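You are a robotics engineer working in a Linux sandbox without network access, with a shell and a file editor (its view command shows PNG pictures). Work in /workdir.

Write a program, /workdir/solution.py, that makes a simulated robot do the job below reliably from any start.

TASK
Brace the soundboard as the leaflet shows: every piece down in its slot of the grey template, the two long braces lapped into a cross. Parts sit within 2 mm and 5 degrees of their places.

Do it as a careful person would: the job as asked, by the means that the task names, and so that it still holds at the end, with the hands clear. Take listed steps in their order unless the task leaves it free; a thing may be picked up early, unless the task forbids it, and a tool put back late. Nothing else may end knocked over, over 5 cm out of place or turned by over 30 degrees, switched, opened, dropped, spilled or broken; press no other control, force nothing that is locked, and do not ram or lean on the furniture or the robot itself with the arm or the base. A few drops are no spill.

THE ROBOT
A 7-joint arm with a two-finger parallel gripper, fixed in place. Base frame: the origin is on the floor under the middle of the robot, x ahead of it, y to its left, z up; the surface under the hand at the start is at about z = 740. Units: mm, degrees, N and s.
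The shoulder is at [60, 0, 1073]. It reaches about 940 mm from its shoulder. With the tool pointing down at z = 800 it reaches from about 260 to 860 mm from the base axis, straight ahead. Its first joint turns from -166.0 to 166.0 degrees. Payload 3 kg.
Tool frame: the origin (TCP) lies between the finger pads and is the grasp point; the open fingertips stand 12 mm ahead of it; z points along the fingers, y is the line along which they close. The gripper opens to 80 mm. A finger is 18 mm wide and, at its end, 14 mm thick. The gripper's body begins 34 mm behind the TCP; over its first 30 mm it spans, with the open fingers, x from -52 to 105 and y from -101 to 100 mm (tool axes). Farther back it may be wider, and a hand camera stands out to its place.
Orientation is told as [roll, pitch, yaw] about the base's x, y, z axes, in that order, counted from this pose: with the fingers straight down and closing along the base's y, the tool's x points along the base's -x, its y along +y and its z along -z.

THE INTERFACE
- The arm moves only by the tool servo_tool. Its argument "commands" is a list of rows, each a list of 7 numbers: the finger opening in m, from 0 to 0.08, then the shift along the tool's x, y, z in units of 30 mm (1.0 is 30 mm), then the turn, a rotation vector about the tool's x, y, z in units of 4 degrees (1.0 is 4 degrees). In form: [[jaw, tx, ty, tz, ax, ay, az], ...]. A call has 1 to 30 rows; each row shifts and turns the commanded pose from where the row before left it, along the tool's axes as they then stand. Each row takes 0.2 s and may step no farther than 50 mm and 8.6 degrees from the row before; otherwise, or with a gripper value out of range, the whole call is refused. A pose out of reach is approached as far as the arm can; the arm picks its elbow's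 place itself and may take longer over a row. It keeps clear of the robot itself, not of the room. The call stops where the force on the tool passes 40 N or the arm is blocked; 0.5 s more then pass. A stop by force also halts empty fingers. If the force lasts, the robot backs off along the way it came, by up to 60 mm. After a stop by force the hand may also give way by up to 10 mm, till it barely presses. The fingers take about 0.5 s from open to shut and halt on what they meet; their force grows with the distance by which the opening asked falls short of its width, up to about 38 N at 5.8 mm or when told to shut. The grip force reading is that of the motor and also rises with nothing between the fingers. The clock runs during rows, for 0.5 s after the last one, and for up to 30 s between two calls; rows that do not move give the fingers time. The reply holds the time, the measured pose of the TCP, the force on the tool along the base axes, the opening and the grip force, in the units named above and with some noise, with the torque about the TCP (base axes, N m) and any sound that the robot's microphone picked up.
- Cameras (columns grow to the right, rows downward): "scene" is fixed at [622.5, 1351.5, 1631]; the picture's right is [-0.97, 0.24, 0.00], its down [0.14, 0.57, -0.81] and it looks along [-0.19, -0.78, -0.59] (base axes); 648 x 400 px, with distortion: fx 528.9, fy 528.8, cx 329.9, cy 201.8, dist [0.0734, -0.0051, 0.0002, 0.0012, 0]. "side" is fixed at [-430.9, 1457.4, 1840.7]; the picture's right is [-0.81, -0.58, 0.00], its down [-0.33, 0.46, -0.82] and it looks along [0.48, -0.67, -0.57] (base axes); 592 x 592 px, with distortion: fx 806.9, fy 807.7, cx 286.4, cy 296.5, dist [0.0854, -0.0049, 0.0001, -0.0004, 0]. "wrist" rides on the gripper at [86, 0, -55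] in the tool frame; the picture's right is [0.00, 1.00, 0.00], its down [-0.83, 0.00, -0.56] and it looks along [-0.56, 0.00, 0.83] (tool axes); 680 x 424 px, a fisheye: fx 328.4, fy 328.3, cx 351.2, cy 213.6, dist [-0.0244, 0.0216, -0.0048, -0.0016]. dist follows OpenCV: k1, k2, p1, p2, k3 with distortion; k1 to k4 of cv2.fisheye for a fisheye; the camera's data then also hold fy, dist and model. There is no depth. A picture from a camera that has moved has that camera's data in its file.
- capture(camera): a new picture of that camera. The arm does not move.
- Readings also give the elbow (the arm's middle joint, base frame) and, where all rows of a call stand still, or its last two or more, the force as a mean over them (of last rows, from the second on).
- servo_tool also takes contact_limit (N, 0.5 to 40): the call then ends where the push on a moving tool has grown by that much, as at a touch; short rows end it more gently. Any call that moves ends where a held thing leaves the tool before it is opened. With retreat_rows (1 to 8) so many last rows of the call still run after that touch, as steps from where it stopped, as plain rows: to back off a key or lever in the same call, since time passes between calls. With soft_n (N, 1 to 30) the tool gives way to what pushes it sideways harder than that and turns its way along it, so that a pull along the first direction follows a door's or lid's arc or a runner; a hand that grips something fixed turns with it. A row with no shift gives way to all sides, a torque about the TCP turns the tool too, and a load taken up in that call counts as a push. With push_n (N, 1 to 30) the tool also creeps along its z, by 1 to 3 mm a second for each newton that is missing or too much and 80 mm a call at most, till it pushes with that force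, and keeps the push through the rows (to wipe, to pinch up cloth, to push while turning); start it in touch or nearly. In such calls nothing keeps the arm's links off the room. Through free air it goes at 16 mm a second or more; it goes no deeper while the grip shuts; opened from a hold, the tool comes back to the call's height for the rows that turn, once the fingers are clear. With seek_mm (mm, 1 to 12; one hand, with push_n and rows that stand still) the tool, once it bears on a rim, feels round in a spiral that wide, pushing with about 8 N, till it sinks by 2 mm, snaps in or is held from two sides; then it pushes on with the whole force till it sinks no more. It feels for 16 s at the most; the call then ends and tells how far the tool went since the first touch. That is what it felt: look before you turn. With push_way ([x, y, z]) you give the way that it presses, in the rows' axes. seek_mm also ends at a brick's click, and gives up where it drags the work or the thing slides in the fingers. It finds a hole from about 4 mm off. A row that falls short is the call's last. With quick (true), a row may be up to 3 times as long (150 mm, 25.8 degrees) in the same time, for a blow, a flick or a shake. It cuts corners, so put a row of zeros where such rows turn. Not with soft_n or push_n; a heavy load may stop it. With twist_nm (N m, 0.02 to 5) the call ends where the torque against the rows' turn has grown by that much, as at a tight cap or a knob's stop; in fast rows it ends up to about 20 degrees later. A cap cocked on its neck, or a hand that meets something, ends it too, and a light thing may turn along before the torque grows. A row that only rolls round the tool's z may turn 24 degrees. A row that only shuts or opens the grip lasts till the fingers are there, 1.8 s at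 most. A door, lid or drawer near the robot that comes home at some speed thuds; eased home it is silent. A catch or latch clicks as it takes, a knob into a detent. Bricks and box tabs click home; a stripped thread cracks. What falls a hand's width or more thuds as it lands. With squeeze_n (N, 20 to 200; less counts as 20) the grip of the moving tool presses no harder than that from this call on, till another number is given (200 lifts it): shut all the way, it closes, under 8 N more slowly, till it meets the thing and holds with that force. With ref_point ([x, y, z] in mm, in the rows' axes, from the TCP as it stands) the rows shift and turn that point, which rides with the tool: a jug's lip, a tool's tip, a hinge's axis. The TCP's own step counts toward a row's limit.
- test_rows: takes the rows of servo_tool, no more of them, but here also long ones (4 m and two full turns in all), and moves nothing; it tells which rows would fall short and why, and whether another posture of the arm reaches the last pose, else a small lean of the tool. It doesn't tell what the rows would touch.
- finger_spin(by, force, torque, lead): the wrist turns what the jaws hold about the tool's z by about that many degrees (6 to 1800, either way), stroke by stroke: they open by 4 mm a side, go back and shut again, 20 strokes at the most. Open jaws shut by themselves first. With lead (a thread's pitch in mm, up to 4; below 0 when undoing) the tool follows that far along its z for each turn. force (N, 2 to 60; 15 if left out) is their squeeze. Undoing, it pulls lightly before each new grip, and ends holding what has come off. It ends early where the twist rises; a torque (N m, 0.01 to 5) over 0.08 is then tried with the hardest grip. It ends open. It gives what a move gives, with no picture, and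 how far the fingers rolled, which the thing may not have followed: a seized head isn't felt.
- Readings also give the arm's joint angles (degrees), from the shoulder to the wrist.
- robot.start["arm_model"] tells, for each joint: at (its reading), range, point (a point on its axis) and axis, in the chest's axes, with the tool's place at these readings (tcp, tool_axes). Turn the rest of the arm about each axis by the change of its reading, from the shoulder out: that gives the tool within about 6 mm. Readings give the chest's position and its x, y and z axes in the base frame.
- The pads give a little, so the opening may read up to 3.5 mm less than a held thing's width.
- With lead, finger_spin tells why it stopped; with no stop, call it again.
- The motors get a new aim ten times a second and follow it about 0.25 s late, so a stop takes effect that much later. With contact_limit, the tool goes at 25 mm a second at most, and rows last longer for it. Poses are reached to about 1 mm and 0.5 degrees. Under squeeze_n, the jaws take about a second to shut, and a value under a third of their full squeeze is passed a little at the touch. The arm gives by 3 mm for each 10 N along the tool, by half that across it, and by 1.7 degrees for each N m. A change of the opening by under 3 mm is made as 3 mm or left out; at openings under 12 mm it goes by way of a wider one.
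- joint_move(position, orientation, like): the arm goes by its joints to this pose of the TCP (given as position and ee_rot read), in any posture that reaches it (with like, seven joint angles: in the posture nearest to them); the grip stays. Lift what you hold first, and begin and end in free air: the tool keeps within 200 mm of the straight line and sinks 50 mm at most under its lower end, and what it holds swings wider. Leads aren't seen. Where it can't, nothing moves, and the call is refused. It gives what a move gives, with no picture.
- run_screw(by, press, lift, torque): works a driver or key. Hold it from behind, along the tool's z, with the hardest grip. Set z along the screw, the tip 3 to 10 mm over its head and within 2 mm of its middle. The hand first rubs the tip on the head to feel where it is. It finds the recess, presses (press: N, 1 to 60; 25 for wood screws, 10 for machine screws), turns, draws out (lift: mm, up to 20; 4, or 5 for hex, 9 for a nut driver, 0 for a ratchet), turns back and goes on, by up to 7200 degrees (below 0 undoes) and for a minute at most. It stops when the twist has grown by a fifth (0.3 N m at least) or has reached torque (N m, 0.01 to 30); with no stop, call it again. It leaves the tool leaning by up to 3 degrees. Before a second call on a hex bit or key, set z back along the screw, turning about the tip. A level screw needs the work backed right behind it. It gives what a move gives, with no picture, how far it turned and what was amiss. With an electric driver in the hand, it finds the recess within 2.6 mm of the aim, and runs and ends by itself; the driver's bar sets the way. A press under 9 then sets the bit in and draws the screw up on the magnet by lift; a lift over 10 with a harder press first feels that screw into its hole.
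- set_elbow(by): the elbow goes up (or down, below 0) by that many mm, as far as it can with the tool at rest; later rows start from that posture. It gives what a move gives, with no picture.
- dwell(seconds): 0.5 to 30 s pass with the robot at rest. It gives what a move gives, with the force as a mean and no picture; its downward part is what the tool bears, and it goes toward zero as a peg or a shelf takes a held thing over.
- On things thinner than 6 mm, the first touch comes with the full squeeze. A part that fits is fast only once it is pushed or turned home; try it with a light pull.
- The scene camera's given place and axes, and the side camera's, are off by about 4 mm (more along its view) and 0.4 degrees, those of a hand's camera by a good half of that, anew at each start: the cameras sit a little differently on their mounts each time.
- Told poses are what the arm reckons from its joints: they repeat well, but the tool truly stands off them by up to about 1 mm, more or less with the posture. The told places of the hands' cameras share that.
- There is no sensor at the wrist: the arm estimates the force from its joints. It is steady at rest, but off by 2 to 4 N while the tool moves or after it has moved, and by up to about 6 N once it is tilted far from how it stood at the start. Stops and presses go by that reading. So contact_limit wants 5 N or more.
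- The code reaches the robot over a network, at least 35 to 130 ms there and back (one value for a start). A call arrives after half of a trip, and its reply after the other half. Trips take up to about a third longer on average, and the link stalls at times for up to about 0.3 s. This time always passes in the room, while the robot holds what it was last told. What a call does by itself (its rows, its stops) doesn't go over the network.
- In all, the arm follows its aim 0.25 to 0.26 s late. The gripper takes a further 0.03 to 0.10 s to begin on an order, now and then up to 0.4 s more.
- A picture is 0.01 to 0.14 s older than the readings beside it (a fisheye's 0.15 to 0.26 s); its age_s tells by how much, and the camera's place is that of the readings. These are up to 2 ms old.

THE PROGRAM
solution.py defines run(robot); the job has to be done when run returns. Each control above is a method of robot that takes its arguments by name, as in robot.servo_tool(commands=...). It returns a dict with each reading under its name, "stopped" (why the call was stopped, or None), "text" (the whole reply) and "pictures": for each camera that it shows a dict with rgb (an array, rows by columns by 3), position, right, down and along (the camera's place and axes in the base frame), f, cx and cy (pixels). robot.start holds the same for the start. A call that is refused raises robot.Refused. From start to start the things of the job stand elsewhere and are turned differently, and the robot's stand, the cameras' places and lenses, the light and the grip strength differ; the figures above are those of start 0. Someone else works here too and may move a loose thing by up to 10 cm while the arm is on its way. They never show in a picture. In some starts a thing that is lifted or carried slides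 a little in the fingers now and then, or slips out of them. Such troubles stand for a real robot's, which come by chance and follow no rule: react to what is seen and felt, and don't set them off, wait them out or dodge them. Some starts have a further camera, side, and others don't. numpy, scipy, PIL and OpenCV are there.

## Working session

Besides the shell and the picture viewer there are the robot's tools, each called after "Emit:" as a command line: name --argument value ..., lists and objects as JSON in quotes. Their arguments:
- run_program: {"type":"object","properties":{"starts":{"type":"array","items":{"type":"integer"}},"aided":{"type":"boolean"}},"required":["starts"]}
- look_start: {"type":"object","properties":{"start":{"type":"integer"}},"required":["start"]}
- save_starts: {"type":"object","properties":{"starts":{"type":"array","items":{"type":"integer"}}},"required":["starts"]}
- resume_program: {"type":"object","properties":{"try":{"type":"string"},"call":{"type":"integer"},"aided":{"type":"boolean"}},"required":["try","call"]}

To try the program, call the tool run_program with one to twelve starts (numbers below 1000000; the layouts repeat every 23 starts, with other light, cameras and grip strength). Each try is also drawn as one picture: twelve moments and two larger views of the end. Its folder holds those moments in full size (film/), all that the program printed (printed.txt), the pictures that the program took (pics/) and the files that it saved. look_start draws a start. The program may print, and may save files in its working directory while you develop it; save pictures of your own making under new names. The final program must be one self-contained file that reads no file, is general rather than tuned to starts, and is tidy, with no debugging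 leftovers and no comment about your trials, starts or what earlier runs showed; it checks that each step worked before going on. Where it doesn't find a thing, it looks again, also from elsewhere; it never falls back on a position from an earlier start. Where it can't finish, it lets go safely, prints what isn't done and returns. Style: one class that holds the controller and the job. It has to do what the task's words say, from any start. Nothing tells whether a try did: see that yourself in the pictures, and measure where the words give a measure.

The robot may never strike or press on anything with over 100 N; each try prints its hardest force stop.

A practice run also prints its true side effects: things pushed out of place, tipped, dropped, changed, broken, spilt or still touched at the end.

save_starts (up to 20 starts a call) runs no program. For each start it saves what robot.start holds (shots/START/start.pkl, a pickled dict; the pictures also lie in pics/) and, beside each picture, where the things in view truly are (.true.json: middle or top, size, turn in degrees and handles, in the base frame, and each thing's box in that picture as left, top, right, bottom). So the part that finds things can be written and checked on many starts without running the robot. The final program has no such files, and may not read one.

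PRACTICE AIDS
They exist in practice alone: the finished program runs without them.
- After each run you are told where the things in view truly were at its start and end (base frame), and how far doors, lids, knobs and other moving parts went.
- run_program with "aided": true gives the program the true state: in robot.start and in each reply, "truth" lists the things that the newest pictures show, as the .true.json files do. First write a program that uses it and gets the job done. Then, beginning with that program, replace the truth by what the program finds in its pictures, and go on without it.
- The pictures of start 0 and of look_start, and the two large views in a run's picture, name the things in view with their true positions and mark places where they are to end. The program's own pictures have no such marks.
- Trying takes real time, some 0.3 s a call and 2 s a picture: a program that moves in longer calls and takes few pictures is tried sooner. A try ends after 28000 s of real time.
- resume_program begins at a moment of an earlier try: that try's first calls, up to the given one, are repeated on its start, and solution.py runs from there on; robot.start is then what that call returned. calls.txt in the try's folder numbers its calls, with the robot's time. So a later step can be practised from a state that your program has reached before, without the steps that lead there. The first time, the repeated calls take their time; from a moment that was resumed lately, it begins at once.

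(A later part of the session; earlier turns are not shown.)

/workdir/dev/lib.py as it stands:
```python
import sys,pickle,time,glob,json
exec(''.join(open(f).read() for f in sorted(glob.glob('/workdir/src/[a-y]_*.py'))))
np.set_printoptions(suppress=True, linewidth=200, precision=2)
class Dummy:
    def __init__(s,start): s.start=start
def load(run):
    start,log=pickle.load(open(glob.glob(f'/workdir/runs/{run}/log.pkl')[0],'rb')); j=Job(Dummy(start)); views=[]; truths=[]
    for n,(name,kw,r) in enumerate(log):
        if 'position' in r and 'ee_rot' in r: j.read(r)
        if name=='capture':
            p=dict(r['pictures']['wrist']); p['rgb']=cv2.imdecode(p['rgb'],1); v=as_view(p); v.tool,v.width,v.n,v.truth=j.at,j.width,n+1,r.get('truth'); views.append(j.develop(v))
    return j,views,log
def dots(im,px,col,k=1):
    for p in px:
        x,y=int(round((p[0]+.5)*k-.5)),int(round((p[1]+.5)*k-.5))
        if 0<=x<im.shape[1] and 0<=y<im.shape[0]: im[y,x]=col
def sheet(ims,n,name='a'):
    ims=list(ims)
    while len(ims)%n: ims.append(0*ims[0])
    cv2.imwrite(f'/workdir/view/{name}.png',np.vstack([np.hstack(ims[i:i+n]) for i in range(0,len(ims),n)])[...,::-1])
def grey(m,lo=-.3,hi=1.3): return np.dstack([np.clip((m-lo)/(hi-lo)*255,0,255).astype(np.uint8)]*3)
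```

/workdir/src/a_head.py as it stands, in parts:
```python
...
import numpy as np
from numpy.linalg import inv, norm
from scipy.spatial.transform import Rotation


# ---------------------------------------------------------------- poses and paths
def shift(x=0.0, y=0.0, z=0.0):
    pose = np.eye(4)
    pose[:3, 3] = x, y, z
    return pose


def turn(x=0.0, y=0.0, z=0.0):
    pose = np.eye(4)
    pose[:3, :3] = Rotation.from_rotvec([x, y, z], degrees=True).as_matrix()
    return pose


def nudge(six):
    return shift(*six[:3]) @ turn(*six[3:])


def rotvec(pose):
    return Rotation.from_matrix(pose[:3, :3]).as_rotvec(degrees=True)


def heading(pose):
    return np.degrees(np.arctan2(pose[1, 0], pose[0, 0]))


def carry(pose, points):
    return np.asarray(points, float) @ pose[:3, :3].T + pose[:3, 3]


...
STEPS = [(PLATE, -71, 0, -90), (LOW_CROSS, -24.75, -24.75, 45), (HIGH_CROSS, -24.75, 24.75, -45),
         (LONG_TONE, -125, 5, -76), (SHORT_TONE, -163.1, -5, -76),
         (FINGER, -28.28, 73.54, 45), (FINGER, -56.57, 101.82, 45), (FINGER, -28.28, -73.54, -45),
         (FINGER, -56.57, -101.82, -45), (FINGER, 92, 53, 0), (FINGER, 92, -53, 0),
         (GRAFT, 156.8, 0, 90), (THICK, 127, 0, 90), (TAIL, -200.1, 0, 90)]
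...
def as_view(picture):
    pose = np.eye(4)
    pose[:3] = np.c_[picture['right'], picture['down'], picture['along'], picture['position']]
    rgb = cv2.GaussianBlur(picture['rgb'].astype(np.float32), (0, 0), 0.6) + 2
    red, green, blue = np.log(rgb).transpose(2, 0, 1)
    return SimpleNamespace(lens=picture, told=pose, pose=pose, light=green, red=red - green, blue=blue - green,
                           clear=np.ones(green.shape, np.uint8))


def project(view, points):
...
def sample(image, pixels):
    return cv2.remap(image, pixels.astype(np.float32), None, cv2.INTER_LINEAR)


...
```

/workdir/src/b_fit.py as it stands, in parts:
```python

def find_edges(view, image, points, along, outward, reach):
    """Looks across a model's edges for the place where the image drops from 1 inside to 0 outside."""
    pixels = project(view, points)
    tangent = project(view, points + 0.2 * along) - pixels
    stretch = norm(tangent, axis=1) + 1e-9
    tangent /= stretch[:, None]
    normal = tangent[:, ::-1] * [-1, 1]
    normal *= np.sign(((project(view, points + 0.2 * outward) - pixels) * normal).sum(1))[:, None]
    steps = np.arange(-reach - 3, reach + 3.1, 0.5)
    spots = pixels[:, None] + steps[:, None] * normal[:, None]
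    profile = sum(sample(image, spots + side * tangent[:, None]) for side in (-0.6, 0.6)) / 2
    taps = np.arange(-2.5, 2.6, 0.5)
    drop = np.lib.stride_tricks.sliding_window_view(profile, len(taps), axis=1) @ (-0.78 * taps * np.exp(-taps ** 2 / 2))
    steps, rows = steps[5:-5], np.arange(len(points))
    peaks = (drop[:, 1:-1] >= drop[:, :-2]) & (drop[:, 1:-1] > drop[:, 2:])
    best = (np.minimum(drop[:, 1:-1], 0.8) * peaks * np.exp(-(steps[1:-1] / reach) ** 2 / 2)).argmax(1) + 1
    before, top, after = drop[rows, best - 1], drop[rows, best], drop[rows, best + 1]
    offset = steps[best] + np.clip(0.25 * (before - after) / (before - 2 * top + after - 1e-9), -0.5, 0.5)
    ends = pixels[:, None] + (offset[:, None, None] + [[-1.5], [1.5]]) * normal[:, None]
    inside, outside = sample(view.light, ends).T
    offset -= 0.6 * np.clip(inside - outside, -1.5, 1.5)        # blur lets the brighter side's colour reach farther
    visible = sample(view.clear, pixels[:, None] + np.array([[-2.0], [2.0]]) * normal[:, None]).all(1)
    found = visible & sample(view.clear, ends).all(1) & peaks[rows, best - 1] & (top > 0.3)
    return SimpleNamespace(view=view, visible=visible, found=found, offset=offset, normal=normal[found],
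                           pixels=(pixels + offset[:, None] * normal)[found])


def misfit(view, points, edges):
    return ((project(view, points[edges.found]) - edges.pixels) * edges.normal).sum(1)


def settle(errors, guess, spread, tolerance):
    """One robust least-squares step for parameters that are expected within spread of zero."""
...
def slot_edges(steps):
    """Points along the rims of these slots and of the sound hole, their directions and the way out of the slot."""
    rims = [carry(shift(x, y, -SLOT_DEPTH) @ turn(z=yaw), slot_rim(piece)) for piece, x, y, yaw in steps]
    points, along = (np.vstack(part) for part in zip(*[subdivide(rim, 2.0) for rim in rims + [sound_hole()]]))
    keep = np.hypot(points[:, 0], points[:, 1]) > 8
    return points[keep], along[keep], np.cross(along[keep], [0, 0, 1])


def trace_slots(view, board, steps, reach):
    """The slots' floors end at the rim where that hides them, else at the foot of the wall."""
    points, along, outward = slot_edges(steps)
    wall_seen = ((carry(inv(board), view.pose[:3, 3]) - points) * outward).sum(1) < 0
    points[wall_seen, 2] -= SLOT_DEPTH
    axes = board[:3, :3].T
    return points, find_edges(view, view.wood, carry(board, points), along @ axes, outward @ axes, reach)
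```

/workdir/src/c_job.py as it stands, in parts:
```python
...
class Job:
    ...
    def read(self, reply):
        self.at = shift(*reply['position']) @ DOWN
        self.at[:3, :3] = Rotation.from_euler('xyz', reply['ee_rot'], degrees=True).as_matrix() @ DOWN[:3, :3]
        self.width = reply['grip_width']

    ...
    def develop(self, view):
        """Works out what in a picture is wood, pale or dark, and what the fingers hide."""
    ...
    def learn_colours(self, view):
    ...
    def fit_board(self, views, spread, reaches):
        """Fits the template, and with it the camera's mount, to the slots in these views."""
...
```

View /workdir/view/a.png

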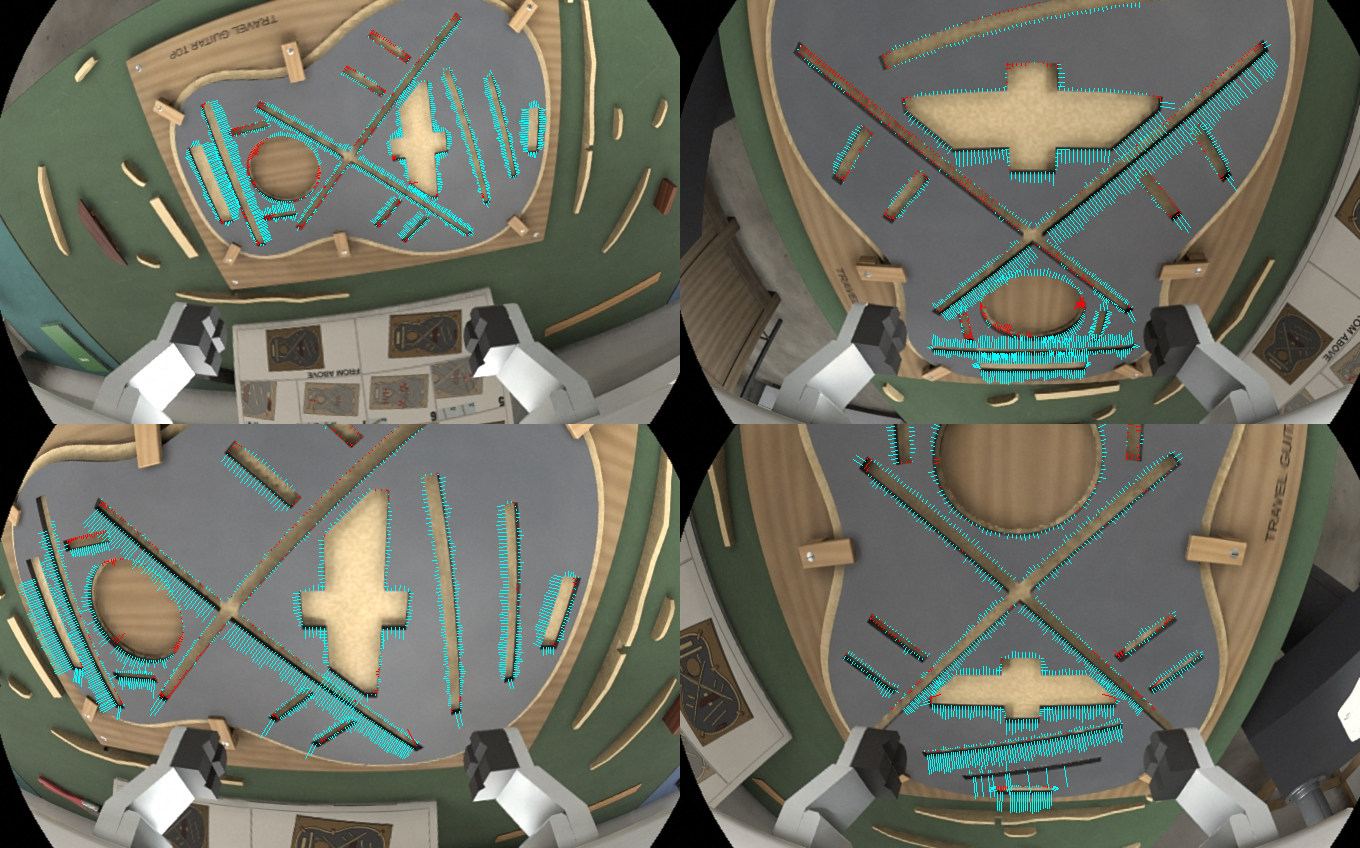

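```bash
cd /workdir; python3 - <<'E'
s=open('src/b_fit.py').read()
a=s.index('def find_edges'); b=s.index('def misfit')
s=s[:a]+'''def cross_section(view, image, points, along, outward, steps):
    """The image across each of a model's edge points, from inside out: the points' pixels, the way out, the values."""
    pixels = project(view, points)
    tangent = project(view, points + 0.2 * along) - pixels
    tangent /= norm(tangent, axis=1)[:, None] + 1e-9
    normal = tangent[:, ::-1] * [-1, 1]
    normal *= np.sign(((project(view, points + 0.2 * outward) - pixels) * normal).sum(1))[:, None]
    spots = pixels[:, None] + steps[:, None] * normal[:, None]
    return pixels, normal, sum(sample(image, spots + side * tangent[:, None]) for side in (-0.6, 0.6)) / 2


def strongest(response, reach):
    """For rows sampled each half pixel from -reach to reach: the offset and height of the best peak near the middle."""
    steps, rows = np.linspace(-reach, reach, response.shape[1])[1:-1], np.arange(len(response))
    before, middle, after = response[:, :-2], response[:, 1:-1], response[:, 2:]
    peaks = np.where((middle >= before) & (middle > after), middle, 0)
    best = (np.minimum(peaks, 1) * np.exp(-(steps / reach) ** 2 / 2)).argmax(1)
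    before, middle, after = before[rows, best], middle[rows, best], after[rows, best]
    return steps[best] + np.clip(0.25 * (before - after) / (before - 2 * middle + after - 1e-9), -0.5, 0.5), peaks[rows, best]


def beside(image, pixels, normal, offset, distances):
    return sample(image, pixels[:, None] + np.add.outer(offset, distances)[..., None] * normal[:, None]).T


def edges_at(view, pixels, normal, offset, good):
    visible = beside(view.clear, pixels, normal, 0 * offset, [-2, 2]).all(0)
    found = good & visible & beside(view.clear, pixels, normal, offset, [-2, 2]).all(0)
    return SimpleNamespace(view=view, visible=visible, found=found, offset=offset, normal=normal[found],
                           pixels=(pixels + offset[:, None] * normal)[found])


def find_edges(view, image, points, along, outward, reach):
    """Looks across a piece's edges for the place where the image drops from 1 inside to 0 outside."""
    pixels, normal, values = cross_section(view, image, points, along, outward, np.arange(-reach - 2.5, reach + 2.6, 0.5))
    taps = np.arange(-2.5, 2.6, 0.5)
    offset, drop = strongest(sliding_window_view(values, len(taps), axis=1) @ (-taps * np.exp(-taps ** 2 / 2)), reach)
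    inside, outside = beside(view.light, pixels, normal, offset, [-1.5, 1.5])
    offset -= 0.6 * np.clip(inside - outside, -1.5, 1.5)        # blur lets the brighter side's colour reach farther
    return edges_at(view, pixels, normal, offset, drop > 0.4)


'''+s[b:]
a=s.index('def trace_slots')
s=s[:a]+'''def trace_slots(view, board, steps, reach):
    """Finds the slots' rims as the passage from the floor, over the dark wall where that shows, to the template."""
    points, along, outward = slot_edges(steps)
    world, axes = carry(board, points), board[:3, :3].T
    taps = np.arange(-3, 3.1, 0.5)
    pixels, normal, values = cross_section(view, view.rgb, world, along @ axes, outward @ axes,
                                           np.arange(-reach - 3, reach + 3.1, 0.5))
    wall = np.maximum(((pixels - project(view, world - [0, 0, SLOT_DEPTH])) * normal).sum(1), 0)
    floor = ndtr(-(taps + wall[:, None]) / 1.05)
    top = ndtr(taps / 1.05) + 0.3 * (ndtr(-taps / 1.05) - floor)
    basis = np.linalg.qr(np.dstack([top, floor + 1e-6]))[0]
    windows = sliding_window_view(values.astype(float), len(taps), axis=1)
    left = (windows ** 2).sum((2, 3)) - ((windows @ basis[:, None]) ** 2).sum((2, 3))
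    contrast = windows.var(3).sum(2) * len(taps)
    grey_outside = beside(view.wood, pixels, normal, np.zeros(len(points)), np.arange(-reach, reach + 0.1, 0.5) + 3).T < 0.35
    offset, match = strongest((1 - (left + 100) / (contrast + 1)) * grey_outside, reach)
    return points, edges_at(view, pixels, normal, offset, match > 0.8)
'''
open('src/b_fit.py','w').write(s)
s=open('src/a_head.py').read()
s=s.replace("from numpy.linalg","from numpy.lib.stride_tricks import sliding_window_view\nfrom numpy.linalg").replace("import Rotation\n","import Rotation\nfrom scipy.special import ndtr\n").replace("pose=pose, light=green,","pose=pose, rgb=rgb, light=green,")
open('src/a_head.py','w').write(s)
E
cat > dev/t5.py <<'E'
exec(open('dev/lib.py').read())
for run,b in (('009_start2',(452.5,257,759.5,-45)),('009_start0',(405,214,759.5,-90)),('009_start14',(523,262,759.5,-45)),('009_start8',(505,8,759.5,-90)),('009_start5',(593.5,262,759.5,-45)),('009_start19',(488,295,759.5,-45))):
    j,V,log=load(run); j.board=shift(*b[:3])@turn(z=b[3]); j.learn_colours(V[1]); V=[j.develop(v) for v in V[1:]]; t=time.time()
    print(run,j.fit_board(V[:1],[9,9,9,3]+[1e-3]*6,(5,4,3,2)),j.board[:3,3])
    U=V[:1]+V[10:]; q=j.fit_board(U,[9,9,9,3,3,3,3,.5,.5,.5],(12,10,8,6,4,3,2,2)); print('  ',round(q,2),j.board[:3,3],heading(j.board).round(2),j.mount[:3,3],rotvec(j.mount),time.time()-t)
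    for SLOT_DEPTH in (4,4.5,5,5.5,6):
        tr=[trace_slots(v,j.board,STEPS,2) for v in U]; r=np.concatenate([misfit(e.view,carry(j.board,p),e) for p,e in tr])
        print('     ',SLOT_DEPTH,len(r),np.median(r).round(2),np.median(abs(r)).round(3),end='')
    print(); SLOT_DEPTH=4.
E
python3 dev/t5.py
```

```text
009_start2 0.9669282511210763 [452.55 256.98 764.13]
   0.9 [452.93 261.71 765.25] -44.79 [1.34 2.71 0.81] [-0.03  0.42 -0.23] 1.8091778755187988
      4 7314 0.11 0.229      4.5 7117 0.09 0.222      5 6933 0.08 0.218      5.5 6754 0.07 0.217      6 6546 0.05 0.217
009_start0 0.9125560538116592 [405.92 214.29 755.49]
   0.86 [404.65 213.98 760.81] -90.81 [ 4.1  -0.2  -4.53] [-0.31 -0.68  0.38] 1.4852306842803955
      4 5743 0.06 0.253      4.5 5448 0.03 0.247      5 5183 0.02 0.244      5.5 4941 -0.0 0.244      6 4774 -0.02 0.247
009_start14 0.9487034949267192 [521.73 261.65 762.74]
   0.89 [522.95 261.64 758.71] -44.72 [-2.01 -1.56  3.82] [-0.01  0.28 -0.31] 1.8855316638946533
      4 7332 0.08 0.255      4.5 7071 0.07 0.256      5 6735 0.05 0.261      5.5 6397 0.05 0.266      6 6084 0.05 0.27
009_start8 0.9439461883408071 [504.55   7.73 761.67]
   0.91 [505.05  15.24 761.84] -89.57 [3.   0.62 0.21] [ 0.01  0.78 -0.27] 1.7095894813537598
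      4 7346 0.08 0.247      4.5 7215 0.07 0.24      5 7058 0.05 0.24      5.5 6872 0.04 0.242      6 6706 0.03 0.25
009_start5 0.9032620922384702 [592.47 260.61 758.69]
   0.82 [593.47 261.64 763.87] -45.15 [ 0.72  2.83 -3.81] [-0.21 -0.14  0.43] 1.7122678756713867
      4 6703 0.08 0.214      4.5 6245 0.07 0.217      5 5860 0.06 0.221      5.5 5601 0.06 0.224      6 5428 0.06 0.226
009_start19 0.8951793721973094 [486.36 293.19 761.91]
   0.79 [487.65 297.01 762.71] -44.94 [0.94 3.24 0.97] [0.03 0.19 0.01] 1.6847467422485352
      4 6842 0.07 0.311      4.5 6386 0.05 0.316      5 6071 0.04 0.324      5.5 5794 0.04 0.33      6 5588 0.04 0.331
```

```bash
cd /workdir; cat > dev/t6.py <<'E'
exec(open('dev/lib.py').read())
for run,b in (('009_start2',(452.8,261.8,765,-45)),('009_start8',(505,15.3,762,-90)),('009_start5',(593.5,261.7,760,-45))):
    j,V,log=load(run); j.board=shift(*b[:3])@turn(z=b[3]); j.learn_colours(V[1]); V=[j.develop(v) for v in V[1:]]
    for v in V[10:]:
      x=np.zeros(6)
      for reach in (14,10,8,6,5,4,3,2,2):
        p,e=trace_slots(v,j.board@nudge(x),STEPS,reach)
        err=lambda x:misfit(v,carry(j.board@nudge(x),p),e)
        x=settle(err,x,[9,9,9,3,3,3],.4*reach)
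      r=err(x); B=j.board@nudge(x)
      P,A,O=slot_edges(STEPS[:1]+STEPS[-3:]); k=np.hypot(P[:,0]-70,P[:,1])>42; P,A,O=P[k],A[k],O[k]; W=carry(B,P); st=np.arange(-16,4,.1)
      px,n,val=cross_section(v,cv2.GaussianBlur(v.rgb[...,0],(0,0),.3),W,A@B[:3,:3].T,O@B[:3,:3].T,st)
      per=((px-project(v,W-[0,0,4]))*n).sum(1)/4; ok=(per>1.1)&beside(v.clear,px,n,0*per,[0]).all(0)
      g=-np.gradient(cv2.blur(val,(9,1)),axis=1); g[:,st>-2]=0; d=-st[g.argmax(1)]/per
      print(run,x,np.median(abs(r)).round(3),'depth',ok.sum(),np.percentile(d[ok],[25,50,75]) if ok.any() else '')
E
python3 dev/t6.py
```

```text
009_start2 [-2.66 -2.78 -0.57 -0.08 -0.05 -0.05] 0.193 depth 0 
009_start2 [ 2.75 -3.3  -0.26  0.07 -0.19 -0.28] 0.147 depth 0 
009_start2 [ 2.78  2.46 -0.72  0.35 -0.08 -0.26] 0.215 depth 0 
009_start2 [-2.53  2.88 -0.8   0.11  0.05 -0.2 ] 0.183 depth 0 
009_start8 [-0.74 -5.39 -0.05 -0.46 -0.08 -0.06] 0.17 depth 0 
009_start8 [ 5.32 -1.27 -0.05  0.04 -0.39 -0.31] 0.148 depth 0 
009_start8 [ 0.98  5.41 -0.07  0.6  -0.06 -0.37] 0.21 depth 0 
009_start8 [-5.42  0.88 -0.02  0.12  0.44 -0.28] 0.18 depth 0 
009_start5 [-0.73 -0.25 -1.37 -0.07  0.3   0.43] 0.164 depth 0 
009_start5 [ 0.45 -0.22 -0.8  -0.21  0.02  0.26] 0.179 depth 0 
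009_start5 [ 0.81  0.24 -1.    0.25 -0.25  0.17] 0.172 depth 0 
009_start5 [-0.41  0.7  -1.24  0.22  0.06  0.26] 0.189 depth 0 
```

```bash
cd /workdir && ls && ls src dev runs && wc -l src/*.py && cat src/a_head.py
```

```text
dev
pics
runs
shots
solution.py
src
start0
view
dev:
base.py
col.py
col2.py
exp1.py
exp2.py
exp3.py
geo.pkl
geo.py
leaf.py
lib.py
mech.py
outline.py
prof.py
q.py
show.py
sweep.py
t1.py
t2.py
t3.py
t4.py
t5.py
t6.py
truth.py
v.py
v2.py

runs:
003_start4
004_start4
005_start4
006_start4
007_start4
008_start4
009_start0
009_start14
009_start19
009_start2
009_start5
009_start8

src:
a_head.py
b_fit.py
c_job.py
z_dev.py
  298 src/a_head.py
  133 src/b_fit.py
  146 src/c_job.py
   15 src/z_dev.py
  592 total
"""Braces a soundboard: finds the template and the pieces with the hand camera and seats them in the leaflet's order.

Poses are 4x4 matrices in mm, angles are in degrees. The board's frame has its origin on the template's top where
the long braces cross, x toward the neck. A piece's frame lies in the middle of its underside, x along its length.
"""
import itertools
from types import SimpleNamespace

import cv2
import numpy as np
from numpy.lib.stride_tricks import sliding_window_view
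from numpy.linalg import inv, norm
from scipy.spatial.transform import Rotation
from scipy.special import ndtr


# ---------------------------------------------------------------- poses and paths

def shift(x=0.0, y=0.0, z=0.0):
    pose = np.eye(4)
    pose[:3, 3] = x, y, z
    return pose


def turn(x=0.0, y=0.0, z=0.0):
    pose = np.eye(4)
    pose[:3, :3] = Rotation.from_rotvec([x, y, z], degrees=True).as_matrix()
    return pose


def nudge(six):
    return shift(*six[:3]) @ turn(*six[3:])


def rotvec(pose):
    return Rotation.from_matrix(pose[:3, :3]).as_rotvec(degrees=True)


def heading(pose):
    return np.degrees(np.arctan2(pose[1, 0], pose[0, 0]))


def carry(pose, points):
    return np.asarray(points, float) @ pose[:3, :3].T + pose[:3, 3]


def at_height(pose, z):
    return shift(z=z - pose[2, 3]) @ pose


DOWN = np.diag([-1.0, 1.0, -1.0, 1.0])      # the tool with its fingers straight down
SHOULDER = np.array([60.0, 0.0, 1073.0])


def polar(pose):
    """A tool pose as bearing, radius, height, wrist turn and two leans: the terms in which the arm travels."""
    x, y, _ = pose[:3, 3] - SHOULDER
    bearing = np.degrees(np.arctan2(y, x))
    quat = Rotation.from_matrix((pose @ DOWN)[:3, :3]).as_quat()
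    yaw = np.degrees(2 * np.arctan2(quat[2], quat[3]))
    roll, pitch, _ = rotvec(turn(z=-yaw) @ pose @ DOWN)
    return np.array([bearing, np.hypot(x, y), pose[2, 3], (yaw - bearing + 135) % 360 - 135, roll, pitch])


def unpolar(bearing, radius, z, wrist=0.0, roll=0.0, pitch=0.0):
    return shift(*SHOULDER[:2]) @ turn(z=bearing) @ shift(radius, 0, z) @ turn(z=wrist) @ turn(roll, pitch) @ DOWN


def line(start, end, step):
    way, spin = end[:3, 3] - start[:3, 3], rotvec(inv(start) @ end)
    count = int(max(norm(way) / step, norm(spin) / min(step, 6))) + 1
    return [shift(*way * t) @ start @ turn(*spin * t) for t in np.arange(1, count + 1) / count]


def arc(start, end, step):
    a, b = polar(start), polar(end)
    d = b - a
    way = norm([np.radians(d[0]) * max(a[1], b[1]), d[1], d[2]])
    spin = abs(d[0] + d[3]) + norm(d[4:]) + 0.3 * abs(d[3]) * np.radians(max(norm(a[4:]), norm(b[4:])))
    count = int(max(way / step, spin / min(8, step / 4))) + 1
    return [unpolar(*(a + d * t)) for t in np.arange(1, count + 1) / count]


def wrist_centre(pose):
    flange = carry(pose, [0, 0, -207])
    inward = SHOULDER - flange
    inward -= pose[:3, 2] * (inward @ pose[:3, 2])
    return flange + 88 * inward / norm(inward)


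def in_reach(pose):
    _, radius, _, wrist, _, _ = polar(pose)
    return -112 < wrist < 202 and radius > 245 and norm(wrist_centre(pose) - SHOULDER) < 706


# ---------------------------------------------------------------- the kit

def prism(near, far):
    """Points along the edges of the prism between two like polygons, with the normals of the faces that meet there."""
    near, far = np.array(near, float), np.array(far, float)
    axis = (far[0] - near[0]) / norm(far[0] - near[0])
    sides = np.cross(np.roll(near, -1, 0) - near, axis)
    sides *= np.sign((sides * near).sum()) / norm(sides, axis=1)[:, None]
    edges = []
    for i, side in enumerate(sides):
        j = (i + 1) % len(near)
        edges += [(near[i], near[j], side, -axis), (far[i], far[j], side, axis)]
        if sides[j] @ (near[i] - near[j]) < 0:
            edges.append((near[j], far[j], side, sides[j]))
    rows = []
    for a, b, first, second in edges:
        count = int(np.clip(norm(b - a) / 1.5, 3, 20 + norm(b - a) / 8))
        rows += [(a + (b - a) * t, (b - a) / norm(b - a), first, second) for t in (np.arange(count) + 0.5) / count]
    points, along, first, second = np.array(rows).transpose(1, 0, 2)
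    return dict(points=points, along=along, first=first, second=second, corners=np.vstack([near, far]))


def kind(name, near, far, tone, holds, tips, twins):
    """holds: places along it where it is best taken; tips: the fingertips' height over its underside then;
    twins: the turns that leave it looking the same."""
    shape = prism(near, far)
    length, width, height = np.ptp(shape['corners'], axis=0)
    return SimpleNamespace(name=name, length=length, width=width, height=height, tone=tone, holds=holds, tips=tips,
                           twins=twins, **shape)


def bar(name, width, profile, holds, tips, tone='pale'):
    """A bar by its side view; half of that will do where both ends are alike."""
    alike = min(x for x, _ in profile) > 0
    if alike:
        profile = profile + [(-x, z) for x, z in profile[::-1]]
    near, far = ([(x, side * width / 2, z) for x, z in profile] for side in (-1, 1))
    return kind(name, near, far, tone, holds, tips, [np.eye(4), turn(z=180)] if alike else [np.eye(4)])


SCALLOPS = [(15, 16), (-10, 11.5), (-40, 10.5), (-70, 14.5), (-100, 9), (-140, 6), (-140, 0)]
TAPER = [(140, 0), (140, 5.5), (75, 16)]
PLATE_FACE = [(-64, -15), (64, -15), (64, -8), (41, 15), (-41, 15), (-64, -8)]

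PLATE = kind('bridge plate', [(*p, 0) for p in PLATE_FACE], [(*p, 4) for p in PLATE_FACE], 'dark', [0], 1.0, [np.eye(4)])
LOW_CROSS = bar('top-notched cross brace', 7, TAPER + [(39, 16), (39, 8), (31, 8), (31, 16)] + SCALLOPS, [64, -68], 7)
HIGH_CROSS = bar('bottom-notched cross brace', 7, TAPER + SCALLOPS + [(31, 0), (31, 8), (39, 8), (39, 0)], [64, -68], 7)
LONG_TONE = bar('long tone bar', 7, [(80, 0), (80, 5.5), (52, 11.5), (27, 14)], [8, -8], 7)
SHORT_TONE = bar('short tone bar', 7, [(60, 0), (60, 5.5), (39, 11.5), (20, 14)], [0], 7)
FINGER = bar('finger brace', 7, [(21, 0), (21, 7), (15, 10.7), (9, 12)], [0], 6)
GRAFT = bar('neck graft', 18, [(50, 0), (50, 8)], [0], 4.8)
THICK = bar('thick cross bar', 11, [(90, 0), (90, 6.5), (70, 14.5), (50, 17)], [15, -15], 10)
TAIL = bar('tail block', 14, [(26, 0), (26, 30)], [0], 16, 'dark')

SLOT_DEPTH, SLOT_PLAY, END_PLAY = 4.0, 0.4, 0.55
BASE_TOP, MAT_TOP, CLAMP_TOP = -7.0, -19.0, 12.0                    # heights over the template's top
BASE = [(-238, -165), (207, -165), (207, 165), (-238, 165)]
CLAMPS = [(31, 110, 90), (180, 101, 48), (-196, 123, 132)]          # place and direction, mirrored on the other side
SOUND_HOLE = 70.0, 39.0
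OUTLINE = [184, 186, 187, 184, 166, 134, 109, 99, 100, 106, 121, 143, 166, 188, 207, 217, 219, 217, 215]
LEAFLET = SimpleNamespace(width=420.0, top_back=139.0, depth=193.0, height=265.0)
STEPS = [(PLATE, -71, 0, -90), (LOW_CROSS, -24.75, -24.75, 45), (HIGH_CROSS, -24.75, 24.75, -45),
         (LONG_TONE, -125, 5, -76), (SHORT_TONE, -163.1, -5, -76),
         (FINGER, -28.28, 73.54, 45), (FINGER, -56.57, 101.82, 45), (FINGER, -28.28, -73.54, -45),
         (FINGER, -56.57, -101.82, -45), (FINGER, 92, 53, 0), (FINGER, 92, -53, 0),
         (GRAFT, 156.8, 0, 90), (THICK, 127, 0, 90), (TAIL, -200.1, 0, 90)]


def rectangle(length, width):
    return np.array([(-1, -1, 0), (1, -1, 0), (1, 1, 0), (-1, 1, 0)]) * [length / 2, width / 2, 0]


def flat(polygon, z=0.0):
    return np.c_[np.array(polygon, float)[:, :2], np.full(len(polygon), z)]


def slot_rim(piece):
    """The rim of a piece's slot in the piece's frame, counter-clockwise. The plate's has reliefs for the fingers."""
    if piece is not PLATE:
        return flat(rectangle(piece.length + 2 * END_PLAY, piece.width + 2 * SLOT_PLAY), SLOT_DEPTH)
    half = [(12, -29), (12, -15.5), (64.5, -15.5), (64.5, -7.8), (41.2, 15.5), (12, 15.5), (12, 29)]
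    return flat(half + [(-x, y) for x, y in half[::-1]], SLOT_DEPTH)


def template_outline(grow=0.0):
    angles = np.radians(np.arange(0, 360, 10))
    radii = np.r_[OUTLINE, OUTLINE[-2:0:-1]] + grow
    return flat(np.c_[radii * np.cos(angles), radii * np.sin(angles)])


def sound_hole():
    angles = np.radians(np.arange(0, 360, 9))
    return flat(np.c_[SOUND_HOLE[0] + SOUND_HOLE[1] * np.cos(angles), SOUND_HOLE[1] * np.sin(angles)])


def clamp_outlines():
    return [carry(shift(x, side * y) @ turn(z=side * yaw), rectangle(42, 16)) for x, y, yaw in CLAMPS for side in (1, -1)]


def subdivide(polygon, step):
    """Points along a closed polygon and the direction of its side at each."""
    points, along = [], []
    for a, b in zip(polygon, np.roll(polygon, -1, 0)):
        count = max(int(norm(b - a) / step), 1)
        points += [a + (b - a) * t for t in (np.arange(count) + 0.5) / count]
        along += [(b - a) / norm(b - a)] * count
    return np.array(points), np.array(along)


def chunks(piece):
    """The piece as short convex stretches, each a set of points."""
    points = np.vstack([piece.points, piece.corners])
    ends = np.linspace(-piece.length / 2, piece.length / 2, int(piece.length / 20) + 2)
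    return [points[(points[:, 0] > a - 4) & (points[:, 0] < b + 4)] for a, b in zip(ends, ends[1:])]


# ---------------------------------------------------------------- pictures

def as_view(picture):
    pose = np.eye(4)
    pose[:3] = np.c_[picture['right'], picture['down'], picture['along'], picture['position']]
    rgb = cv2.GaussianBlur(picture['rgb'].astype(np.float32), (0, 0), 0.6) + 2
    red, green, blue = np.log(rgb).transpose(2, 0, 1)
    return SimpleNamespace(lens=picture, told=pose, pose=pose, rgb=rgb, light=green, red=red - green, blue=blue - green,
                           clear=np.ones(green.shape, np.uint8))


def project(view, points):
    lens = view.lens
    x, y, z = np.moveaxis((points - view.pose[:3, 3]) @ view.pose[:3, :3], -1, 0)
    k = lens.get('dist', [0.0] * 5)
    if lens.get('model') == 'fisheye':
        radius = np.hypot(x, y) + 1e-9
        angle = np.arctan2(radius, z)
        a2 = angle ** 2
        scale = angle * (1 + a2 * (k[0] + a2 * (k[1] + a2 * (k[2] + a2 * k[3])))) / radius
    else:
        z = np.maximum(z, 0.7 * np.hypot(x, y))
        r2 = (x * x + y * y) / z ** 2
        scale = (1 + r2 * (k[0] + r2 * k[1])) / z
    return np.stack([lens['cx'] + lens['f'] * x * scale, lens['cy'] + lens.get('fy', lens['f']) * y * scale], -1)


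def sample(image, pixels):
    return cv2.remap(image, pixels.astype(np.float32), None, cv2.INTER_LINEAR)


def paint(image, pixels, value):
    cv2.fillPoly(image, [np.round(np.asarray(pixels) * 8).astype(np.int32)], value, shift=3)


def hull(pixels):
    return cv2.convexHull(np.asarray(pixels, np.float32))[:, 0]


def ground(low, high, z, step):
    """A level grid of points: columns run along x, rows along y."""
    x, y = np.meshgrid(np.arange(low[0], high[0], step), np.arange(low[1], high[1], step))
    return np.dstack([x, y, np.full_like(x, z)]).astype(float)


def board_pattern(yaw, step):
    """The board's colours from above as log(red/green) and log(blue/green) over the mat's, and where they are known."""
    size = int(620 / step) | 1
    pattern = np.zeros((size, size, 3), np.float32)

    def fill(polygon, colour):
        paint(pattern, carry(turn(z=yaw), flat(polygon))[:, :2] / step + size // 2, (*colour, 1.0))

    fill(np.array(BASE) * 1.08, (0.0, 0.0))
    fill(BASE, (0.36, -0.08))
    fill(template_outline(), (0.17, 0.26))
    fill(sound_hole(), (0.36, -0.08))
    for piece, x, y, angle in STEPS:
        fill(carry(shift(x, y) @ turn(z=angle), slot_rim(piece) * [1, 0.7, 1]), (0.3, -0.05))
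    return pattern


def spot_board(view, low, high, z, step, yaws):
    """The best match of the board's colours in a picture: its likeness (up to 1) and its pose."""
    grid = ground(low, high, z, step)
    pixels = project(view, grid)
    seen = (sample(view.clear, pixels) > 0).astype(np.float32)
    colours = [np.clip(sample(cv2.blur(c, (3, 3)), pixels), -0.5, 0.5) * seen for c in (view.red, view.blue)]
    best = 0.0, None

    def total(image, weights):
        return cv2.filter2D(image, -1, np.ascontiguousarray(weights), borderType=cv2.BORDER_CONSTANT)

    for yaw in yaws:
        *pattern, known = board_pattern(yaw, step).transpose(2, 0, 1)
        area = total(seen, known) + 1
        shared = seen_spread = pattern_spread = 0
        for colour, wanted in zip(colours, pattern):
            seen_sum, wanted_sum = total(colour, known), total(seen, wanted)
            shared += total(colour, wanted) - seen_sum * wanted_sum / area
            seen_spread += total(colour ** 2, known) - seen_sum ** 2 / area
            pattern_spread += ((wanted - wanted.sum() / known.sum()) ** 2 * known).sum()
        likeness = shared / np.sqrt((np.maximum(seen_spread, 0) + 1) * pattern_spread)
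        cell = np.unravel_index(likeness.argmax(), likeness.shape)
        if likeness[cell] > best[0]:
            best = likeness[cell], shift(*grid[cell]) @ turn(z=yaw)
    return best
```

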